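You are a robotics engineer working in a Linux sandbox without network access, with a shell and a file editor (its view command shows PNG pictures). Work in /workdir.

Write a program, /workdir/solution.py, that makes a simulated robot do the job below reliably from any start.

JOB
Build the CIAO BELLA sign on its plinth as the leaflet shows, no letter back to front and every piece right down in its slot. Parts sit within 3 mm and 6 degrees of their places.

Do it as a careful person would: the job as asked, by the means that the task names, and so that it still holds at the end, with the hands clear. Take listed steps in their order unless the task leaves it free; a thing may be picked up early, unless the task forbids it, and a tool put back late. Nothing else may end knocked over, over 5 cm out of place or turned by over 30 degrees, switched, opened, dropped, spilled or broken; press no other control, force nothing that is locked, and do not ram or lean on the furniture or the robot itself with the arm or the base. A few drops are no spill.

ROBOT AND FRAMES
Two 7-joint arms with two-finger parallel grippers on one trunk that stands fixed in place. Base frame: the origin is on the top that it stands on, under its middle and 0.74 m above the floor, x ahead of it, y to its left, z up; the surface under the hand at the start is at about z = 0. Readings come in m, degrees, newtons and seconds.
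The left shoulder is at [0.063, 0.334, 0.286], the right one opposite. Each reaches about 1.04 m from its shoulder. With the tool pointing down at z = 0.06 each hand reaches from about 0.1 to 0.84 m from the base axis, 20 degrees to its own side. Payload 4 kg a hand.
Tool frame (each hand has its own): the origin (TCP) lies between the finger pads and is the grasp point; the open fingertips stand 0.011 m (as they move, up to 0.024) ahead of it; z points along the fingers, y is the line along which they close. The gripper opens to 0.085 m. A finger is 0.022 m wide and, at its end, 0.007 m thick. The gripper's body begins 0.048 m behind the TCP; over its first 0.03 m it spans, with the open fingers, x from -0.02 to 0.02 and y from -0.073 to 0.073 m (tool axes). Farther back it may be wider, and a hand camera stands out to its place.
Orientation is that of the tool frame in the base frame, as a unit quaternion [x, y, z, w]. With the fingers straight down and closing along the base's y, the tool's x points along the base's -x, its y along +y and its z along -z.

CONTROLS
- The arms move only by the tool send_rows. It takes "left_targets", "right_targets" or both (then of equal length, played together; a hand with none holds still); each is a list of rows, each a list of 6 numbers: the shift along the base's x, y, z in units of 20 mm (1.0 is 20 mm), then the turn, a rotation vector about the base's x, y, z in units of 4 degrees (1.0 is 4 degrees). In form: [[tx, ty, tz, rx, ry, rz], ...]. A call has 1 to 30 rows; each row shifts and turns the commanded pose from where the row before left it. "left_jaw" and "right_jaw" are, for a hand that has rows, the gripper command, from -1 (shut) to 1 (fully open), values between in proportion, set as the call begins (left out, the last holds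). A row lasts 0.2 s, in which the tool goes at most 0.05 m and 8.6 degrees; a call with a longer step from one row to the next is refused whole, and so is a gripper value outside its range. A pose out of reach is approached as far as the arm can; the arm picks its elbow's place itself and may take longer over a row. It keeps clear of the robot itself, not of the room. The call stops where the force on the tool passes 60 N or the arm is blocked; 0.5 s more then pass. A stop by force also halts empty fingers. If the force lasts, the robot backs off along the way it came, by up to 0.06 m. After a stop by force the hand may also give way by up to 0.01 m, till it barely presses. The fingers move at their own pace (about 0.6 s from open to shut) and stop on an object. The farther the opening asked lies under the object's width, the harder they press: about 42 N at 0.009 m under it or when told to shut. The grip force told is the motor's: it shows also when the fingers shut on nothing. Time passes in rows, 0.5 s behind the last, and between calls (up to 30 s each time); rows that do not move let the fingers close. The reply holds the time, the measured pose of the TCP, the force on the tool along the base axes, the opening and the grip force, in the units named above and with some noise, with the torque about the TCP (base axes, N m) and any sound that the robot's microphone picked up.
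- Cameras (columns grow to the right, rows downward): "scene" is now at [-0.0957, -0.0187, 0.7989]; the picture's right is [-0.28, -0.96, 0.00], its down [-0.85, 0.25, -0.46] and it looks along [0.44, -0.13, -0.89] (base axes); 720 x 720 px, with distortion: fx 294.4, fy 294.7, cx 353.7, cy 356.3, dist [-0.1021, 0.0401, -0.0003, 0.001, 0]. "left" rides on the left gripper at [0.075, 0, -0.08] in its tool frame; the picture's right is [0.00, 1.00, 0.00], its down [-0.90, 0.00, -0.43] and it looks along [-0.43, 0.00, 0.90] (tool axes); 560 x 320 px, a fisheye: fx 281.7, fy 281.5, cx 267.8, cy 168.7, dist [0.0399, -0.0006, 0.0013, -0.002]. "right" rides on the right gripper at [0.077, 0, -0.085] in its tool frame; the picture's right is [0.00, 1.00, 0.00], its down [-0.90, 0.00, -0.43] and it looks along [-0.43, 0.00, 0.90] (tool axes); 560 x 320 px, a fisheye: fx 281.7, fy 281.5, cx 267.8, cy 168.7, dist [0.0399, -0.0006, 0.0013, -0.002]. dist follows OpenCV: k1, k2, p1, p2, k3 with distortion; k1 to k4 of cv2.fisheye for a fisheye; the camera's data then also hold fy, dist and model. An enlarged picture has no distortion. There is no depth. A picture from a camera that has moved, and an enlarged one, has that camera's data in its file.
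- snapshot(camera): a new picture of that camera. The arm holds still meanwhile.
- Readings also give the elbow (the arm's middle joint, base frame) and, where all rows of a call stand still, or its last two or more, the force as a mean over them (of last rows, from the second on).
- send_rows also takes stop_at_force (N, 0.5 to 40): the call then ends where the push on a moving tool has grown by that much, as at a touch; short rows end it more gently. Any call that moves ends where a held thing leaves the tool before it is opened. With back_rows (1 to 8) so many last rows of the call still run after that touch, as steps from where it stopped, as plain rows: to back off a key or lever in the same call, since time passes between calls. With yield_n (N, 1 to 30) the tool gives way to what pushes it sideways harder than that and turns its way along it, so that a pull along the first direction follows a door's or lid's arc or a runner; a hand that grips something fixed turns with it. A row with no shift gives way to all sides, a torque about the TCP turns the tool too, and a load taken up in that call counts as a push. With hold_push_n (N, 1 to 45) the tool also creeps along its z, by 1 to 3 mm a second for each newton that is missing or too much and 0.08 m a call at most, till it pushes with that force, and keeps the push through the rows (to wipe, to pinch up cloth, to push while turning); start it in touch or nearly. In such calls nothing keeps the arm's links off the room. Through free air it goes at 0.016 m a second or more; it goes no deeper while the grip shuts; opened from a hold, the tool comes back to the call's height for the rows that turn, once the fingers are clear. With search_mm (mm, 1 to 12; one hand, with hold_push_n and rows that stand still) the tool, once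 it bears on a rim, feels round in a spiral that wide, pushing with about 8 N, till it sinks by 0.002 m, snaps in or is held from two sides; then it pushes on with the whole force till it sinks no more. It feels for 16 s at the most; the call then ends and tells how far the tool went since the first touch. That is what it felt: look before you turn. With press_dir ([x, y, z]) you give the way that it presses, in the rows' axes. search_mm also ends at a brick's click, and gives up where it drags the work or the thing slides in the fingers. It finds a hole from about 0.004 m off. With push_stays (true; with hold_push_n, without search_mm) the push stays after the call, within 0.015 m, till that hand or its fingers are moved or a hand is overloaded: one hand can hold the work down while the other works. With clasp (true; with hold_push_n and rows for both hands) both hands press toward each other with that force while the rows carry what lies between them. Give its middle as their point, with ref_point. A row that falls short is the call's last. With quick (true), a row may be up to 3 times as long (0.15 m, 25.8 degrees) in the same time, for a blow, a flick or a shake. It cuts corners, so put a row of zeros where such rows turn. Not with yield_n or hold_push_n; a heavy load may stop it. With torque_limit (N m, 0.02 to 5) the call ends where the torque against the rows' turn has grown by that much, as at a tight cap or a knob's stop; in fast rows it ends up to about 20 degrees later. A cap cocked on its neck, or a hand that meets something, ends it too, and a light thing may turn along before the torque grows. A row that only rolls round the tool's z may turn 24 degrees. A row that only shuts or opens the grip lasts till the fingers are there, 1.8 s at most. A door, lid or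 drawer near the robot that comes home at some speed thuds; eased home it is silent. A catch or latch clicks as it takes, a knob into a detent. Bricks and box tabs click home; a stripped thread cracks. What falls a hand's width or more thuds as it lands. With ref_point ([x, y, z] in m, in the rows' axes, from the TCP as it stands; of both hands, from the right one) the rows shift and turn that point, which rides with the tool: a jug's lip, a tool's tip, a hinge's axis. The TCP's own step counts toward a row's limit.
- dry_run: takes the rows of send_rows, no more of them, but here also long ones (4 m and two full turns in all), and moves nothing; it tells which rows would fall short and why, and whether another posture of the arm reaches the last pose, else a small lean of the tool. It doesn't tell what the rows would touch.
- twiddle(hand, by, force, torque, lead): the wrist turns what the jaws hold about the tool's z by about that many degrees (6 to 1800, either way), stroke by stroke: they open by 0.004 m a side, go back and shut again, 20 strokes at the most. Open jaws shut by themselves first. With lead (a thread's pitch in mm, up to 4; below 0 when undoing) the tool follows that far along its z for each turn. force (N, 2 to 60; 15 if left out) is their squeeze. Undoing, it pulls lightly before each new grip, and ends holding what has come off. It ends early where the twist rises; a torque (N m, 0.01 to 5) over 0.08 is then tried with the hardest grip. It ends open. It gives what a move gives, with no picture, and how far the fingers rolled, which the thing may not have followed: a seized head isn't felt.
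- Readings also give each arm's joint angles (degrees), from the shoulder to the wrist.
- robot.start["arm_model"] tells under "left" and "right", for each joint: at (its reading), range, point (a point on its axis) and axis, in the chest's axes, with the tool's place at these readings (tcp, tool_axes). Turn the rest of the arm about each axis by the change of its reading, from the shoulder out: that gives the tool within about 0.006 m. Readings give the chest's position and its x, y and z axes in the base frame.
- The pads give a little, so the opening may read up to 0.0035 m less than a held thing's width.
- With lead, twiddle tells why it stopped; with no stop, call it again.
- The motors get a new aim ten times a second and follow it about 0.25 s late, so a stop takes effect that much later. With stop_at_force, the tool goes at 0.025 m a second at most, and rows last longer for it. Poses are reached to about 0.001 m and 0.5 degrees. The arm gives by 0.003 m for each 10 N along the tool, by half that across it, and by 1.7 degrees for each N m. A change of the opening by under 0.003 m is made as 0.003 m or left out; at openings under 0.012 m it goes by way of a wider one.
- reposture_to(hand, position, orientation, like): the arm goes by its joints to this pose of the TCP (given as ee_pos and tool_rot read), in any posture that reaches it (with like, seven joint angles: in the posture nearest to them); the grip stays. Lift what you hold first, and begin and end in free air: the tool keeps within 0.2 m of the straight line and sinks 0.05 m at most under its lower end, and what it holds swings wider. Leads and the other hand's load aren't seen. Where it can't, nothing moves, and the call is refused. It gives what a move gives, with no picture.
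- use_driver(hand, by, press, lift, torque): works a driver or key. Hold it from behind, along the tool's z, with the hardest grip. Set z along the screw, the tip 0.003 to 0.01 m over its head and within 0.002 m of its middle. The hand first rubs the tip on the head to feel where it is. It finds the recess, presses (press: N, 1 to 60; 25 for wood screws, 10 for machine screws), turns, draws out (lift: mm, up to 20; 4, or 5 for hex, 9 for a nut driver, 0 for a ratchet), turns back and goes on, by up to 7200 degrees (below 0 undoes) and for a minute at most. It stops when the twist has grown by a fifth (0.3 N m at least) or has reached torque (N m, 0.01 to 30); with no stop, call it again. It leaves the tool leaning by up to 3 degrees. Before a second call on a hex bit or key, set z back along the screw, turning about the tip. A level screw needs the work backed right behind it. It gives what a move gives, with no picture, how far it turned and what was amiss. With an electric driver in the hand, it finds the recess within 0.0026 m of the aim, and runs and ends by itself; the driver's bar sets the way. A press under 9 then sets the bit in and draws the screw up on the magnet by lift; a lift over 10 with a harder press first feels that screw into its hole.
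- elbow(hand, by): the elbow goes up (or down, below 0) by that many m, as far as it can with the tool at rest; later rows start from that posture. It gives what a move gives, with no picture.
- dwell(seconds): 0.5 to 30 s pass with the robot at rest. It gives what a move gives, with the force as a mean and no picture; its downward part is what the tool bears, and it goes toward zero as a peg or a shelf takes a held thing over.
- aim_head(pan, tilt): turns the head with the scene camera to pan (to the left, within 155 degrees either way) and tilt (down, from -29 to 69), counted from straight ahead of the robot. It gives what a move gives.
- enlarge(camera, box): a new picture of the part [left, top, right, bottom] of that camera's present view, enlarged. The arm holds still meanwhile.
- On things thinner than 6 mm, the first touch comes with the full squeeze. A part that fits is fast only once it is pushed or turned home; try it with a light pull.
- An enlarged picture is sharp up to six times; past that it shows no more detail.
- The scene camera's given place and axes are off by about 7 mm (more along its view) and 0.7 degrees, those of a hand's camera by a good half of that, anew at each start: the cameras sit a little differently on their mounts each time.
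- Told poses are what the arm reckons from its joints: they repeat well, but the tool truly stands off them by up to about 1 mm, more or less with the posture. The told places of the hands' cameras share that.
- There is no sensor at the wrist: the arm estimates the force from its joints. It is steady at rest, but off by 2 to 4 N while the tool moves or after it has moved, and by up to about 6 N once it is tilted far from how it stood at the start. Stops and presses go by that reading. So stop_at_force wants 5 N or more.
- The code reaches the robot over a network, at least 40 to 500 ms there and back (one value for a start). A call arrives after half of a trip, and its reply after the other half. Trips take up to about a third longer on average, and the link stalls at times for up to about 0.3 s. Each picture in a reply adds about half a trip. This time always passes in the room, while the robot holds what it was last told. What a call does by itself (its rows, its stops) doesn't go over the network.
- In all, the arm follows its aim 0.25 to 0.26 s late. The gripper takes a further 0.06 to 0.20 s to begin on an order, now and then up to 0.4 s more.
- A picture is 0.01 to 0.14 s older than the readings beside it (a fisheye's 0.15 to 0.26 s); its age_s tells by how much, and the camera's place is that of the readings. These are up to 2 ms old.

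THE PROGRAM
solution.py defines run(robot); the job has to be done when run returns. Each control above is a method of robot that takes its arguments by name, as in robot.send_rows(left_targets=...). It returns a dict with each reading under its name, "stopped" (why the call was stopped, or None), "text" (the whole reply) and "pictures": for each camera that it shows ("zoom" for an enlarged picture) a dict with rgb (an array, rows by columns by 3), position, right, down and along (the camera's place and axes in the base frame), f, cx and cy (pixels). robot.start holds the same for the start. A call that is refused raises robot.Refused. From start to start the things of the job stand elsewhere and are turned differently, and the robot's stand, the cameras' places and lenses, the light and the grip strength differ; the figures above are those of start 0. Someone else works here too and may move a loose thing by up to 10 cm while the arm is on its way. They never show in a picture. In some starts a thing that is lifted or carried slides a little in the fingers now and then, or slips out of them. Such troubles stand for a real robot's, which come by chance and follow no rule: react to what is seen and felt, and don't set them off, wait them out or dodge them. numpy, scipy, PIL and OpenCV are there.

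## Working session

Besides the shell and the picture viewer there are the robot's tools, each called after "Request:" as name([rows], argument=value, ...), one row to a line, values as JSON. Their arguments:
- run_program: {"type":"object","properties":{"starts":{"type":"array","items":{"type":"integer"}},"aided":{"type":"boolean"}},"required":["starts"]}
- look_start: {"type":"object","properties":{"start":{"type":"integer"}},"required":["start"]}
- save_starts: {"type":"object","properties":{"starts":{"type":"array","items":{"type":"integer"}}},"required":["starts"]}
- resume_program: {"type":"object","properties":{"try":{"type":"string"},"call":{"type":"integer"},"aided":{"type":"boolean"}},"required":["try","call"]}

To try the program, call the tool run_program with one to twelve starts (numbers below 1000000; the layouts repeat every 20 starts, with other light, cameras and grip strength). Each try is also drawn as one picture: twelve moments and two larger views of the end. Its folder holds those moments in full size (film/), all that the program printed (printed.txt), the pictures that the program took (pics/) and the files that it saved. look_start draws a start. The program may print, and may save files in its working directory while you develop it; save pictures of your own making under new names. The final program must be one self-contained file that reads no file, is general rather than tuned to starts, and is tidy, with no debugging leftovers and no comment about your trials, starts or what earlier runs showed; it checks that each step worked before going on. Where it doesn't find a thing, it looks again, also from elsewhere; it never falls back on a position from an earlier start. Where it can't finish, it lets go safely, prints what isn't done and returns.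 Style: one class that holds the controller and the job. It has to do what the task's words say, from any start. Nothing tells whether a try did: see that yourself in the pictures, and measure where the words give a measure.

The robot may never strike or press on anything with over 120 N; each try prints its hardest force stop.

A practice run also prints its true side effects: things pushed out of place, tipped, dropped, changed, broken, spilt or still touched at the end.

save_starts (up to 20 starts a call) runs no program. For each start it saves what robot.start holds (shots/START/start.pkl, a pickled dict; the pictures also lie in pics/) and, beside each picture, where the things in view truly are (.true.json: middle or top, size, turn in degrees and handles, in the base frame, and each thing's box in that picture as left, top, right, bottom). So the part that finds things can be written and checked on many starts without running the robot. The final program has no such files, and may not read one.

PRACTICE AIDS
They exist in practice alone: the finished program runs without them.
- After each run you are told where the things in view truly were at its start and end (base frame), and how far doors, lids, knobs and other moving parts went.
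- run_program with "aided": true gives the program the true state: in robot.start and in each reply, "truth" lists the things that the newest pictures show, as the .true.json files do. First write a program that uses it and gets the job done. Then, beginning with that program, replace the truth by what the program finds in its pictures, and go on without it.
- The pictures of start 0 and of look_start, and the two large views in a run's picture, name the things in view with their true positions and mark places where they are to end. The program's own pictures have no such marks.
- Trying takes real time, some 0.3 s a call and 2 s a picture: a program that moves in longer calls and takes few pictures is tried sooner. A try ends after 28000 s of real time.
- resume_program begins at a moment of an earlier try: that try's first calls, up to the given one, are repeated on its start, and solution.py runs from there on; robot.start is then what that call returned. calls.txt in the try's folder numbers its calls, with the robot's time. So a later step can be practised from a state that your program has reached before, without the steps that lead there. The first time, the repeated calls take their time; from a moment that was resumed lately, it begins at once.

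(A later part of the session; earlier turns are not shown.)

```bash
cd /workdir && ls -la . src dev runs && cat src/a_geom.py
```

```text
.:
total 56
drwxr-xr-x  8 agent agent 4096 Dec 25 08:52 .
drwxr-xr-x 22 root  root  4096 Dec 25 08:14 ..
drwxr-xr-x  2 agent agent 4096 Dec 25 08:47 dev
-rw-r--r--  1 agent agent  747 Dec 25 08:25 kin.py
-rw-r--r--  1 agent agent  940 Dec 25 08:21 lay.py
-rw-r--r--  1 agent agent  646 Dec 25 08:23 mont.py
drwxr-xr-x  2 agent agent 4096 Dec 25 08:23 pics
drwxr-xr-x  9 agent agent 4096 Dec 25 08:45 runs
drwxr-xr-x 22 agent agent 4096 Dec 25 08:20 shots
-rw-r--r--  1 agent agent 5647 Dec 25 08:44 solution.py
drwxr-xr-x  2 agent agent 4096 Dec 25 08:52 src
drwxr-xr-x  3 agent agent 4096 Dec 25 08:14 start0

dev:
total 48
drwxr-xr-x 2 agent agent 4096 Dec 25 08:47 .
drwxr-xr-x 8 agent agent 4096 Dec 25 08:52 ..
-rw-r--r-- 1 agent agent 2824 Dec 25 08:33 cal1.py
-rw-r--r-- 1 agent agent 1084 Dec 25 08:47 col.py
-rw-r--r-- 1 agent agent  176 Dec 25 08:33 d_left9.npy
-rw-r--r-- 1 agent agent 1285 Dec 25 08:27 e1.py
-rw-r--r-- 1 agent agent 2201 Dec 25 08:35 e2.py
-rw-r--r-- 1 agent agent 1360 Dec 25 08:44 e3.py
-rw-r--r-- 1 agent agent 4287 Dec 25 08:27 lib.py
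-rw-r--r-- 1 agent agent 1063 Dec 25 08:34 rect.py
-rw-r--r-- 1 agent agent 1439 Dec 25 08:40 rect2.py

runs:
total 36
drwxr-xr-x 9 agent agent 4096 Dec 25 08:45 .
drwxr-xr-x 8 agent agent 4096 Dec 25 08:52 ..
drwxr-xr-x 3 agent agent 4096 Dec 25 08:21 002_start1
drwxr-xr-x 4 agent agent 4096 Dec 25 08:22 003_start1
drwxr-xr-x 3 agent agent 4096 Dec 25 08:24 004_start6
drwxr-xr-x 4 agent agent 4096 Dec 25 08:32 005_start9
drwxr-xr-x 4 agent agent 4096 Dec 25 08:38 006_start9
drwxr-xr-x 4 agent agent 4096 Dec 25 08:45 007_start29
drwxr-xr-x 4 agent agent 4096 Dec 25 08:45 007_start9

src:
total 40
drwxr-xr-x 2 agent agent  4096 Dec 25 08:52 .
drwxr-xr-x 8 agent agent  4096 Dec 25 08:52 ..
-rw-r--r-- 1 agent agent 13432 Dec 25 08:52 a_geom.py
-rw-r--r-- 1 agent agent 14090 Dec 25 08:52 b_motion.py
"""Builds the CIAO BELLA sign: each piece is found by its shape and set in its slot.

Poses are 4 x 4 matrices in metres. The frame of a piece, and that of the plinth, has x along
the reading direction, y to the back and z up; a piece's origin is the underside of its foot.
"""
import itertools
from types import SimpleNamespace

import cv2
import numpy as np
from numpy.linalg import inv, norm
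from scipy.spatial.transform import Rotation

MM = 1e-3
HANDS = ("left", "right")

# The leaflet's steps 2 to 6, as (piece, step of the plinth, slot from the left).
LEAFLET_ORDER = (
    ("pink B", "low", 0), ("pink E", "low", 1),
    ("pink L", "low", 2), ("pink L", "low", 3), ("pink A", "low", 4),
    ("blue C", "high", 1), ("blue I", "high", 2),
    ("blue A", "high", 3), ("blue O", "high", 4),
    ("yellow lemon", "high", 0), ("yellow lemon", "high", 5),
)

# Sizes of the kit.
PLINTH_HALF = (0.185, 0.057)
RISER_Y = 0.001
STEPS = {"low": (5, -0.033, 0.026), "high": (6, 0.029, 0.092)}  # slots, their y, their z
SLOT_PITCH = 0.058
SLOT_HALF = (0.0122, 0.0062)
TAB = 0.016
HOLDER_TOP = 0.022
LEAFLET_HALF, LEAFLET_LENGTH, LEAFLET_LEAN = 0.21, 0.297, 27

# The hand and the arm.
PINCH = 0.012  # from the TCP to the part of the pads that holds a piece
APPROACH_OPENING = 0.038
RELEASE_OPENING = 0.028
FULL_OPENING = 0.085
LINK_RADIUS = 0.048
JOINT_LOW = np.array([-150, -60, -1, 14, -150, 12, -152])
JOINT_HIGH = np.array([150, 100, 1, 141, 150, 112, 152])


def shift(x=0.0, y=0.0, z=0.0):
    pose = np.eye(4)
    pose[:3, 3] = x, y, z
    return pose


def turn(axis, degrees):
    i, j = {"x": (1, 2), "y": (2, 0), "z": (0, 1)}[axis]
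    cos, sin = np.cos(np.radians(degrees)), np.sin(np.radians(degrees))
    pose = np.eye(4)
    pose[i, i], pose[i, j], pose[j, i], pose[j, j] = cos, -sin, sin, cos
    return pose


def frame(origin, rotation):
    pose = shift(*origin)
    pose[:3, :3] = rotation
    return pose


def from_twist(twist):
    return frame(twist[:3], Rotation.from_rotvec(twist[3:]).as_matrix())


def to_twist(pose):
    return np.r_[pose[:3, 3], Rotation.from_matrix(pose[:3, :3]).as_rotvec()]


def apart(a, b):
    """The distance (m) and the angle (degrees) between two poses."""
    twist = to_twist(inv(a) @ b)
    return norm(twist[:3]), np.degrees(norm(twist[3:]))


def blend(a, b, share):
    return a @ from_twist(share * to_twist(inv(a) @ b))


def moved(pose, points):
    return np.asarray(points) @ pose[:3, :3].T + pose[:3, 3]


def unit(vectors):
    return vectors / np.maximum(norm(vectors, axis=-1, keepdims=True), 1e-12)


def ramp(values, zero, one):
    return np.clip((values - zero) / (one - zero), 0, 1)


def lean(pose):
    """How far the z of a pose is from upright, in degrees."""
    return np.degrees(np.arccos(np.clip(pose[2, 2], -1, 1)))


def heading(pose):
    return np.degrees(np.arctan2(pose[1, 0], pose[0, 0]))


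def slack(millimetres, degrees):
    """The expected error of a pose along and about its three axes."""
    return np.r_[np.ones(3) * millimetres * MM, np.radians(np.ones(3) * degrees)]


# Solids are boxes with rounded edges: (pose, half sizes, radius).

def box(pose, low, high):
    low, high = np.array(low), np.array(high)
    return pose @ shift(*(low + high) / 2), (high - low) / 2, 0.0


def rod(a, b, radius):
    a, b = np.array(a, float), np.array(b, float)
    rotation = Rotation.align_vectors([b - a], [[0, 0, 1]])[0].as_matrix()
    return frame((a + b) / 2, rotation), np.array([0, 0, norm(b - a) / 2]), radius


def placed(pose, solids):
    return [(pose @ own, half, radius) for own, half, radius in solids]


def stacked(solids):
    poses, halves, radii = (np.array(part) for part in zip(*solids))
    return SimpleNamespace(into=inv(poses), half=halves, radius=radii)


def within(stack, points):
    """The points in the frame of each solid of a stack."""
    return points @ stack.into[:, :3, :3].transpose(0, 2, 1) + stack.into[:, None, :3, 3]


def distances(stack, points):
    """How far each point is from the nearest solid, below zero inside."""
    beyond = np.abs(within(stack, points)) - stack.half[:, None]
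    signed = norm(np.maximum(beyond, 0), axis=2) + np.minimum(beyond.max(axis=2), 0)
    return (signed - stack.radius[:, None]).min(axis=0)


def hidden(solids, points, eye):
    """Which points have a solid between themselves and the eye."""
    stack = stacked(solids)
    start = within(stack, points)
    ray = within(stack, eye[None]) - start + 1e-12
    half = (stack.half + stack.radius[:, None])[:, None]
    a, b = (-half - start) / ray, (half - start) / ray
    enter, leave = np.minimum(a, b).max(axis=2), np.maximum(a, b).min(axis=2)
    return ((enter < leave) & (leave > 0) & (enter < 1)).any(axis=0)


def skin(solids, spacing):
    """Points on the faces of boxes."""
    points = []
    for pose, half, _ in solids:
        axes = [np.linspace(-1, 1, int(np.ceil(2 * h / spacing)) + 1) for h in half]
        grid = np.array(list(itertools.product(*axes)))
        points.append(moved(pose, grid[np.abs(grid).max(axis=1) == 1] * half))
    return np.vstack(points)


def hand_solids(opening):
    """The gripper with its linkage and cameras, in the tool frame."""
    tool, pad = np.eye(4), opening / 2
    tip = np.sqrt(0.057 ** 2 - (pad - 0.005) ** 2) - 0.032
    hinge, knuckle = (pad + 0.0075, tip - 0.044), (pad + 0.0255, tip - 0.051)
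    links = ((hinge, (0.0127, -0.076), 0.02), (hinge, knuckle, 0.0135),
             (knuckle, (0.06, -0.061 - 0.3 * opening), 0.0135))
    finger = [box(tool, (-0.011, pad, tip - 0.0375), (0.011, pad + 0.007, tip)),
              box(tool, (-0.008, pad + 0.007, tip - 0.042), (0.008, pad + 0.0125, tip - 0.006))]
    for (y0, z0), (y1, z1), width in links:
        along = shift(0, y0, z0) @ turn("x", np.degrees(np.arctan2(z1 - z0, y1 - y0)))
        length = np.hypot(y1 - y0, z1 - z0)
        finger.append(box(along, (-width, -0.005, -0.006), (width, length + 0.005, 0.006)))
    other = [(np.diag([1, -1, 1, 1]) @ pose @ np.diag([1, -1, 1, 1]), half, radius)
             for pose, half, radius in finger]
    return finger + other + [
        box(tool, (-0.015, -0.02, -0.065), (0.015, 0.02, -0.047)),
        box(tool, (-0.015, -0.04, -0.1), (0.015, 0.04, -0.065)),
        box(tool, (-0.036, -0.036, -0.17), (0.036, 0.036, -0.095)),
        box(tool, (-0.053, -0.016, -0.12), (-0.03, 0.016, -0.08)),
        box(tool, (0.036, -0.045, -0.167), (0.077, 0.045, -0.127)),
        box(tool, (0.036, -0.008, -0.122), (0.07, 0.008, -0.1)),
        box(shift(0.081, 0, -0.098) @ turn("y", -25), (-0.014, -0.016, -0.013),
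            (0.014, 0.016, 0.011)),
    ]


def arc(x, z, rx, rz, start, end):
    angles = np.radians(np.linspace(start, end, int(abs(end - start) / 15) + 2))
    return list(zip(x + rx * np.cos(angles), z + rz * np.sin(angles)))


def mirrored(outline):
    return [(-x, z) for x, z in reversed(outline)]


def drawings():
    """The faces of the pieces in mm over the foot: their parts as (half thickness, outline,
    holes), whether they read the same from behind, and where the fingers take them."""
    half_a = [(9, 11.4), (11.8, 0), (23.3, 0), (7.7, 58)]
    half_i = [(13, 0), (13, 11), (5.5, 11), (5.5, 47), (13, 47), (13, 58)]
    half_lemon = ([(7, 0)] + arc(0, 18, 21, 17, -70.5, -13) + [(24.3, 16.1), (26, 18), (24.3, 19.9)]
                  + arc(0, 18, 21, 17, 13, 84))
    leaf = [(9.8, 33), (14.5, 37.3), (17.8, 43.2), (18.8, 50.6), (11.6, 48.9), (5.8, 45),
            (2, 39.8), (0.7, 34.9)]
    bowls = arc(2.5, 18, 18, 18, -90, 48) + arc(1.2, 41.5, 16.5, 16.5, -33, 90)
    return {
        "A": ([(8, half_a + mirrored(half_a), [(-5.6, 23), (0, 45), (5.6, 23)])], True, (0, 40)),
        "B": ([(8, [(-19.5, 58), (-19.5, 0)] + bowls,
                [(-8.5, 11), (-8.5, 25)] + arc(2.5, 18, 7, 7, 90, -90),
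                [(-8.5, 36), (-8.5, 47)] + arc(1.2, 41.5, 5.5, 5.5, 90, -90))], False, (-5, 41)),
        "C": ([(8, arc(3, 29, 23.5, 29, 50, 310) + arc(3, 29, 12.5, 18, 305, 55))],
              False, (-8, 43)),
        "E": ([(8, [(-18, 0), (18, 0), (18, 11), (-7, 11), (-7, 24), (13, 24), (13, 35), (-7, 35),
                    (-7, 47), (18, 47), (18, 58), (-18, 58)])], False, (-7, 42)),
        "I": ([(8, half_i + mirrored(half_i))], True, (0, 42)),
        "L": ([(8, [(-18, 0), (18, 0), (18, 11), (-7, 11), (-7, 58), (-18, 58)])],
              False, (-12.5, 41)),
        "O": ([(8, arc(0, 29, 22.5, 29, 0, 360)[1:], arc(0, 29, 11.5, 18, 360, 0)[1:])],
              True, (0, 44)),
        "lemon": ([(8, half_lemon + mirrored(half_lemon)), (6, leaf), (6, mirrored(leaf))],
                  True, (0, 24)),
    }


def edge_points(a, b, spacing):
    count = max(1, round(norm(b - a) / spacing))
    return a + (b - a) * ((np.arange(count) + 0.5) / count)[:, None]


def edge_table(edges):
    """Joins (points, direction, normal, normal) of edges into arrays with a row for each point."""
    columns = [np.vstack([np.broadcast_to(edge[i], edge[0].shape) for edge in edges])
               for i in range(4)]
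    return SimpleNamespace(**dict(zip(("point", "along", "first", "second"), columns)))


def thickness_at(model, points):
    """Half the thickness of a piece at the x and z of points in its frame."""
    cells = np.clip(np.rint((points[..., ::2] + 0.04) / 0.00025).astype(int), 0, 479)
    return model.relief[cells[..., 1], cells[..., 0]]


def piece_model(parts, symmetric, pinch):
    """All that vision and planning need to know of one shape."""
    foot = (9, [(-25, -6), (25, -6), (25, 0), (-25, 0)])
    prisms = [(half * MM, [(np.array(loop) + (0, 6)) * MM for loop in loops])
              for half, *loops in sorted(parts + [foot], key=lambda part: part[0])]
    model = SimpleNamespace(prisms=prisms, symmetric=symmetric, relief=np.full((480, 480), -1.0),
                            pinch=np.array([pinch[0], 0, pinch[1] + 6]) * MM)
    edges, cloud, across = [], [], np.array([0.0, 1.0, 0.0])
    for half, loops in prisms:
        cells = [np.rint((loop + 0.04) / 0.00025).astype(np.int32) for loop in loops]
        cv2.fillPoly(model.relief, cells, half)
        for loop in loops:
            corners = np.insert(loop, 1, 0, axis=1)
            along = unit(np.roll(corners, -1, axis=0) - corners)
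            outward = np.cross(across, along)
            for i, (a, b) in enumerate(zip(corners, np.roll(corners, -1, axis=0))):
                edges += [(edge_points(a, b, 3 * MM) + side * half, along[i], outward[i], side)
                          for side in (across, -across)]
                if outward[i - 1] @ along[i] < 0:
                    ridge = edge_points(a - across * half, a + across * half, 3 * MM)
                    edges.append((ridge, across, outward[i - 1], outward[i]))
                cloud += [edge_points(a, b, 1.5 * MM) - outward[i] * 0.7 * MM + across * y
                          for y in np.linspace(0.7 * MM - half, half - 0.7 * MM, 11)]
    table = edge_table(edges)
    probe = table.point + 0.5 * MM * table.first * (1, 0, 1) * 1.0
    free = thickness_at(model, probe) < np.abs(probe[:, 1]) - 0.3 * MM
    model.edges = SimpleNamespace(**{name: rows[free] for name, rows in vars(table).items()})
    grid = np.mgrid[-27:27:1.5, 0:1, 0.7:64:1.5].reshape(3, -1).T * MM
    depth = thickness_at(model, grid)
    cloud += [(grid + side * (depth[:, None] - 0.7 * MM))[depth > 0] for side in (across, -across)]
    model.cloud = np.vstack(cloud).astype(np.float32)
    outline = np.vstack([loop for _, loops in prisms[:-1] for loop in loops])
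    (left, _), (right, top) = outline.min(axis=0), outline.max(axis=0)
    own = np.eye(4)
    model.solids = [box(own, (left, -0.008, 0.006), (right, 0.008, top)),
                    box(own, (-0.025, -0.009, 0), (0.025, 0.009, 0.006)),
                    box(own, (-0.012, -0.006, -TAB), (0.012, 0.006, 0))]
    model.skin = skin(model.solids, 0.01)
    model.middle = np.array([0, 0, (top - TAB) / 2 + 0.004])
    return model


def slot_pose(step, index):
    count, y, z = STEPS[step]
    return shift((index - (count - 1) / 2) * SLOT_PITCH, y, z)


def plinth_model():
    """The plinth's solids, the edges round its two top faces and the rims of its slots."""
    length, depth = PLINTH_HALF
    up, edges, solids = np.array([0.0, 0.0, 1.0]), [], []

    def rectangle(middle, half, spacing, sides, rim):
        corners = middle + np.array([(-1, -1, 0), (1, -1, 0), (1, 1, 0), (-1, 1, 0)]) * (*half, 0)
        for i in sides:
            a, b = corners[i], corners[(i + 1) % 4]
            outward = np.cross(unit(b - a), up)
            edges.append((edge_points(a, b, spacing), unit(b - a), -outward if rim else outward, up))

    for step, front, back, sides in (("low", -depth, RISER_Y, (0, 1, 3)),
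                                     ("high", RISER_Y, depth, (0, 1, 2, 3))):
        height = STEPS[step][2]
        solids.append(box(np.eye(4), (-length, front, 0), (length, back, height)))
        rectangle(np.array([0, (front + back) / 2, height]), (length, (back - front) / 2),
                  5 * MM, sides, False)
    outer = sum(len(edge[0]) for edge in edges)
    for step, (count, _, _) in STEPS.items():
        for index in range(count):
            rectangle(slot_pose(step, index)[:3, 3], SLOT_HALF, 4 * MM, range(4), True)
    table = edge_table(edges)
    return SimpleNamespace(edges=table, rim=np.arange(len(table.point)) >= outer, solids=solids)
```

```bash
cd /workdir && cat src/b_motion.py
```

```text
class SignBuilder:
    """The controller of the two arms and the job that they do."""

    def __init__(self, robot):
        self.robot = robot
        self.state = dict(robot.start)
        self.lens = dict(robot.start["pictures"])
        self.aim = {hand: self.tool(hand) for hand in HANDS}
        self.arms = {hand: self.arm_geometry(hand) for hand in HANDS}
        self.camera_mount = {hand: inv(self.tool(hand)) @ self.told_pose(self.lens[hand])
                             for hand in HANDS}
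        self.camera_error = {"left": self.estimate(np.eye(4), slack(4, 0.4)),
                             "right": self.estimate(np.eye(4), slack(4, 0.4)),
                             "scene": self.estimate(np.eye(4), slack(8, 0.7))}
        self.models = {shape: piece_model(*drawing) for shape, drawing in drawings().items()}
        self.skins = {}
        self.held = {hand: None for hand in HANDS}
        self.table = None
        self.plinth = None
        self.leaflet = None
        self.pieces = []

    # ------------------------------------------------------------------ the arms

    def tool(self, hand):
        rotation = Rotation.from_quat(self.state[f"{hand}_tool_rot"]).as_matrix()
        return frame(self.state[f"{hand}_ee_pos"], rotation)

    def joints(self, hand):
        return np.array(self.state[f"{hand}_joint angles"])

    def opening(self, hand):
        return self.state[f"{hand}_gripper_width"]

    def arm_geometry(self, hand):
        model = self.state["arm_model"][hand]
        points = np.array(model["point"])
        shoulder = np.add(self.state["chest position"], (*points[0, :2], points[1, 2]))
        return SimpleNamespace(shoulder=shoulder, side=-np.sign(model["axis"][0][2]),
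                               upper=norm(points[3] - points[1]), fore=norm(points[5] - points[3]),
                               wrist=norm(model["tcp"] - points[5]))

    def forward(self, hand, joints):
        """The tool's pose at these joint angles, and the shoulder, elbow and wrist."""
        arm = self.arms[hand]
        q = joints * (-arm.side, 1, arm.side, 1, arm.side, 1, arm.side)
        elbow = shift(*arm.shoulder) @ turn("z", q[0]) @ turn("y", q[1]) @ shift(z=arm.upper)
        wrist = elbow @ turn("z", q[2]) @ turn("y", q[3]) @ shift(z=arm.fore)
        tool = wrist @ turn("z", q[4]) @ turn("y", q[5]) @ turn("z", q[6] + 180)
        return tool @ shift(z=arm.wrist), np.array([arm.shoulder, elbow[:3, 3], wrist[:3, 3]])

    def posture(self, hand, pose, near=None):
        """The joint angles for a pose with the elbow straight up. With `near` they are unwrapped
        toward those angles; without, None stands for a pose that is not well within reach."""
        arm = self.arms[hand]
        reach = pose[:3, 3] - arm.wrist * pose[:3, 2] - arm.shoulder
        cos = (reach @ reach - arm.upper ** 2 - arm.fore ** 2) / (2 * arm.upper * arm.fore)
        bend = np.arccos(np.clip(cos, -1, 1))
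        pitch = (np.arctan2(norm(reach[:2]), reach[2])
                 - np.arctan2(arm.fore * np.sin(bend), arm.upper + arm.fore * np.cos(bend)))
        swing, pitch, bend = np.degrees([np.arctan2(reach[1], reach[0]), pitch, bend])
        rest = inv(turn("z", swing) @ turn("y", pitch + bend)) @ pose @ turn("z", 180)
        wrist = np.degrees([np.arctan2(rest[1, 2], rest[0, 2]), np.arccos(np.clip(rest[2, 2], -1, 1)),
                            np.arctan2(rest[2, 1], -rest[2, 0])])
        joints = np.r_[-arm.side * swing, pitch, 0, bend, wrist * (arm.side, 1, arm.side)]
        if near is not None:
            joints[6] += 360 * round((near[4] + near[6] - joints[4] - joints[6]) / 360)
            return joints
        return joints if np.all((JOINT_LOW <= joints) & (joints <= JOINT_HIGH)) else None

    def resting(self, hand):
        """The posture in which an arm waits: high and turned out of the other's way."""
        return np.array([-65, 0, 0, 98, 0, 82, np.clip(self.joints(hand)[6], -100, 100)])

    # ------------------------------------------------------------------ what is in the way

    def arm_solids(self, hand, joints):
        tool, (shoulder, elbow, wrist) = self.forward(hand, joints)
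        flange = moved(tool, (0, 0, -0.19))
        links = [rod(a, b, LINK_RADIUS) for a, b in ((shoulder, elbow), (elbow, wrist),
                                                      (wrist, flange))]
        return links + placed(tool, [box(np.eye(4), (-0.053, -0.074, -0.17), (0.097, 0.074, 0.025))])

    def trunk_solids(self):
        bases = [rod(arm.shoulder * (1, 1, 0), arm.shoulder, LINK_RADIUS)
                 for arm in self.arms.values()]
        return bases + [rod((0, 0, 0), (0, 0, 0.09), 0.048), rod((-0.03, 0, 0.1), (-0.09, 0, 0.8), 0.03),
                        box(np.eye(4), (-0.06, -0.03, 0.05), (0.075, 0.03, 0.14))]

    def thing_solids(self, without=None):
        """The plinth, the leaflet and the pieces that stand or lie about."""
        solids = []
        if self.plinth:
            solids += placed(self.plinth.pose, self.plinth.model.solids)
        if self.leaflet is not None:
            sheet = self.leaflet @ turn("x", -LEAFLET_LEAN)
            solids.append(box(sheet, (-LEAFLET_HALF - 0.01, -0.01, 0),
                              (LEAFLET_HALF + 0.01, 0.06, LEAFLET_LENGTH + 0.01)))
        for piece in self.pieces:
            if piece is not without and not any(piece is held for held in self.held.values()):
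                solids += placed(piece.pose, piece.model.solids[:2])
        return solids

    def obstacles(self, hand, without=None, floor=HOLDER_TOP):
        """All that a hand has to keep clear of while the other arm rests."""
        other = HANDS[hand == "left"]
        world = np.eye(4)
        room = [box(world, (-2, -2, -1), (2, 2, floor))]
        if self.table:
            room += [box(world, (self.table.far, -2, 0), (2, 2, 2)),
                     box(world, (-2, -2, 0), (2, self.table.right - 0.1, 0.28))]
        robot = self.trunk_solids() + self.arm_solids(other, self.resting(other))
        return stacked(room + self.thing_solids(without)
                       + [(pose, half, radius + 0.008) for pose, half, radius in robot])

    def clearance(self, hand, pose, opening, obstacles, load=None):
        """The least gap that the hand, its arm and a load (points in the tool frame) leave."""
        key = round(opening, 3)
        if key not in self.skins:
            self.skins[key] = skin(hand_solids(key), 0.011)
        points = moved(pose, self.skins[key] if load is None else np.vstack([self.skins[key], load]))
        shoulder, elbow, wrist = self.forward(hand, self.posture(hand, pose, np.zeros(7)))[1]
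        links = np.vstack([np.linspace(moved(pose, (0, 0, -0.19)), wrist, 4),
                           np.linspace(wrist, elbow, 8)])
        upper_arm = np.clip((points - shoulder) @ unit(elbow - shoulder), 0, None)
        own = norm(points - shoulder - upper_arm[:, None] * unit(elbow - shoulder), axis=1)
        return min(distances(obstacles, points).min(), own.min() - LINK_RADIUS - 0.012,
                   distances(obstacles, links).min() - LINK_RADIUS)

    def load(self, hand):
        piece = self.held[hand]
        return None if piece is None else moved(piece.grip, piece.model.skin)

    # ------------------------------------------------------------------ moving

    @staticmethod
    def line(start, end, stride=0.04):
        distance, angle = apart(start, end)
        count = int(max(distance / stride, angle / 8)) + 1
        return [blend(start, end, share) for share in np.arange(1, count + 1) / count]

    def sweep(self, hand, start, end, straight):
        """Poses between two postures, eased at both ends: the tool turns as the joints would
        turn it, and goes either straight or as the joints would take it."""
        shares = np.linspace(0, 1, 41)
        ends = [self.forward(hand, joints)[0][:3, 3] for joints in (start, end)]

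        def at(share):
            pose = self.forward(hand, start + share * (end - start))[0]
            return frame(ends[0] + share * (ends[1] - ends[0]), pose[:3, :3]) if straight else pose

        steps = [apart(a, b) for a, b in itertools.pairwise(map(at, shares))]
        rows = np.r_[0, np.cumsum([max(d / 0.042, a / 7.8, 1e-6) for d, a in steps])]
        pace = np.r_[0.5, np.ones(int(rows[-1])), 0.5]
        return [at(share) for share in np.interp(np.cumsum(pace) / pace.sum() * rows[-1], rows, shares)]

    def route(self, hand, start, joints, goal, opening, obstacles, load=None):
        """The lowest clear way from a pose and its joint angles to a posture, or None."""
        end = self.forward(hand, goal)[0]
        gaps = [self.clearance(hand, pose, opening, obstacles, load) for pose in (start, end)]
        for height in (0, 0.18, 0.21, 0.24, 0.27, 0.31, 0.35, 0.4):
            if 0 < height < min(start[2, 3], end[2, 3]):
                continue
            up, over = (shift(z=max(0, height - pose[2, 3])) @ pose for pose in (start, end))
            rise = self.line(start, up) if height > start[2, 3] else []
            sink = self.line(over, end) if height > end[2, 3] else []
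            if any(self.posture(hand, pose) is None for pose in sink):
                continue
            first = self.posture(hand, up, joints)
            if first[3] < 5:
                continue
            for straight in (True, False):
                across = self.sweep(hand, first, self.posture(hand, over, goal), straight)
                if straight and not all(
                        8 < q[3] < 142 and q[5] > 10 and abs(q[0]) < 150
                        for q in (self.posture(hand, pose, goal) for pose in across)):
                    continue
                path = rise + across + sink
                if self.is_clear(hand, [start] + path, gaps, opening, obstacles, load):
                    return path
        return None

    def is_clear(self, hand, path, end_gaps, opening, obstacles, load):
        """Whether a path keeps a good gap, which may narrow only toward its tight ends."""
        for a, b in itertools.pairwise(path):
            for pose in (blend(a, b, 0.5), b):
                wanted = min([0.018] + [gap - 0.002 + 0.1 * norm((pose - end)[:3, 3])
                                        for gap, end in zip(end_gaps, (path[0], path[-1]))])
                if self.clearance(hand, pose, opening, obstacles, load) < wanted:
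                    return False
        return True

    @staticmethod
    def rows(path):
        return [np.r_[(b[:3, 3] - a[:3, 3]) / 0.02,
                      Rotation.from_matrix(b[:3, :3] @ a[:3, :3].T).as_rotvec(degrees=True) / 4].tolist()
                for a, b in itertools.pairwise(path)]

    def in_reach(self, hand, path):
        """Asks the robot whether it can follow a path from where the hand is."""
        kept = np.unique(np.linspace(0, len(path) - 1, min(len(path), 30)).round().astype(int))
        rows = self.rows([self.aim[hand]] + [path[i] for i in kept])
        return "fall short" not in self.robot.dry_run(**{f"{hand}_targets": rows})["text"]

    def follow(self, hand, path, opening=None, **options):
        """Takes the tool through poses. Returns why it stopped, or None."""
        if opening is not None:
            options[f"{hand}_jaw"] = 2 * opening / FULL_OPENING - 1
        for first in range(0, len(path), 30):
            part = path[first:first + 30]
            options[f"{hand}_targets"] = self.rows([self.aim[hand]] + part)
            reply = self.robot.send_rows(**options)
            self.state.update(reply)
            measured = self.tool(hand)
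            if reply["stopped"] or "hold_push_n" in options or apart(part[-1], measured)[0] > 0.004:
                self.aim[hand] = measured
            else:
                self.aim[hand] = blend(part[-1], measured, 0.3)
            if reply["stopped"]:
                return reply["stopped"]
        return None

    def slide(self, hand, pose, stride=0.03, **options):
        return self.follow(hand, self.line(self.aim[hand], pose, stride), **options)

    def set_opening(self, hand, opening):
        self.follow(hand, [self.aim[hand]] * 3, opening)

    def reposture(self, hand, goal):
        pose = self.forward(hand, goal)[0]
        try:
            reply = self.robot.reposture_to(
                hand=hand, position=pose[:3, 3].tolist(), like=goal.tolist(),
                orientation=Rotation.from_matrix(pose[:3, :3]).as_quat().tolist())
        except self.robot.Refused:
            return False
        self.state.update(reply)
        self.aim[hand] = self.tool(hand)
        return not reply["stopped"]

    def travel(self, hand, goal, opening=None, floor=HOLDER_TOP):
        """Takes an arm clear of everything to a posture. Returns whether it got there."""
        width = max(self.opening(hand), opening or 0)
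        path = self.route(hand, self.aim[hand], self.joints(hand), goal, width,
                          self.obstacles(hand, floor=floor), self.load(hand))
        if path is None:
            return False
        if not self.in_reach(hand, path):
            upright = self.posture(hand, self.aim[hand])
            if upright is None or not self.reposture(hand, upright) or not self.in_reach(hand, path):
                return False
        if self.follow(hand, path, opening):
            return False
        if abs(self.joints(hand)[2]) > 35 or abs(self.joints(hand)[6]) > 165:
            self.reposture(hand, goal)
        return apart(self.tool(hand), path[-1])[0] < 0.005

    def rest(self, hand, floor=HOLDER_TOP):
        """Takes an arm to where it waits. Returns whether it is there."""
        goal = self.resting(hand)
        if apart(self.tool(hand), self.forward(hand, goal)[0])[0] < 0.03:
            return True
        return self.travel(hand, goal, floor=floor)

    def send(self, hand, goal, opening=None):
        """Takes one arm to a posture after the other has made room."""
        return self.rest(HANDS[hand == "left"]) and self.travel(hand, goal, opening)
```

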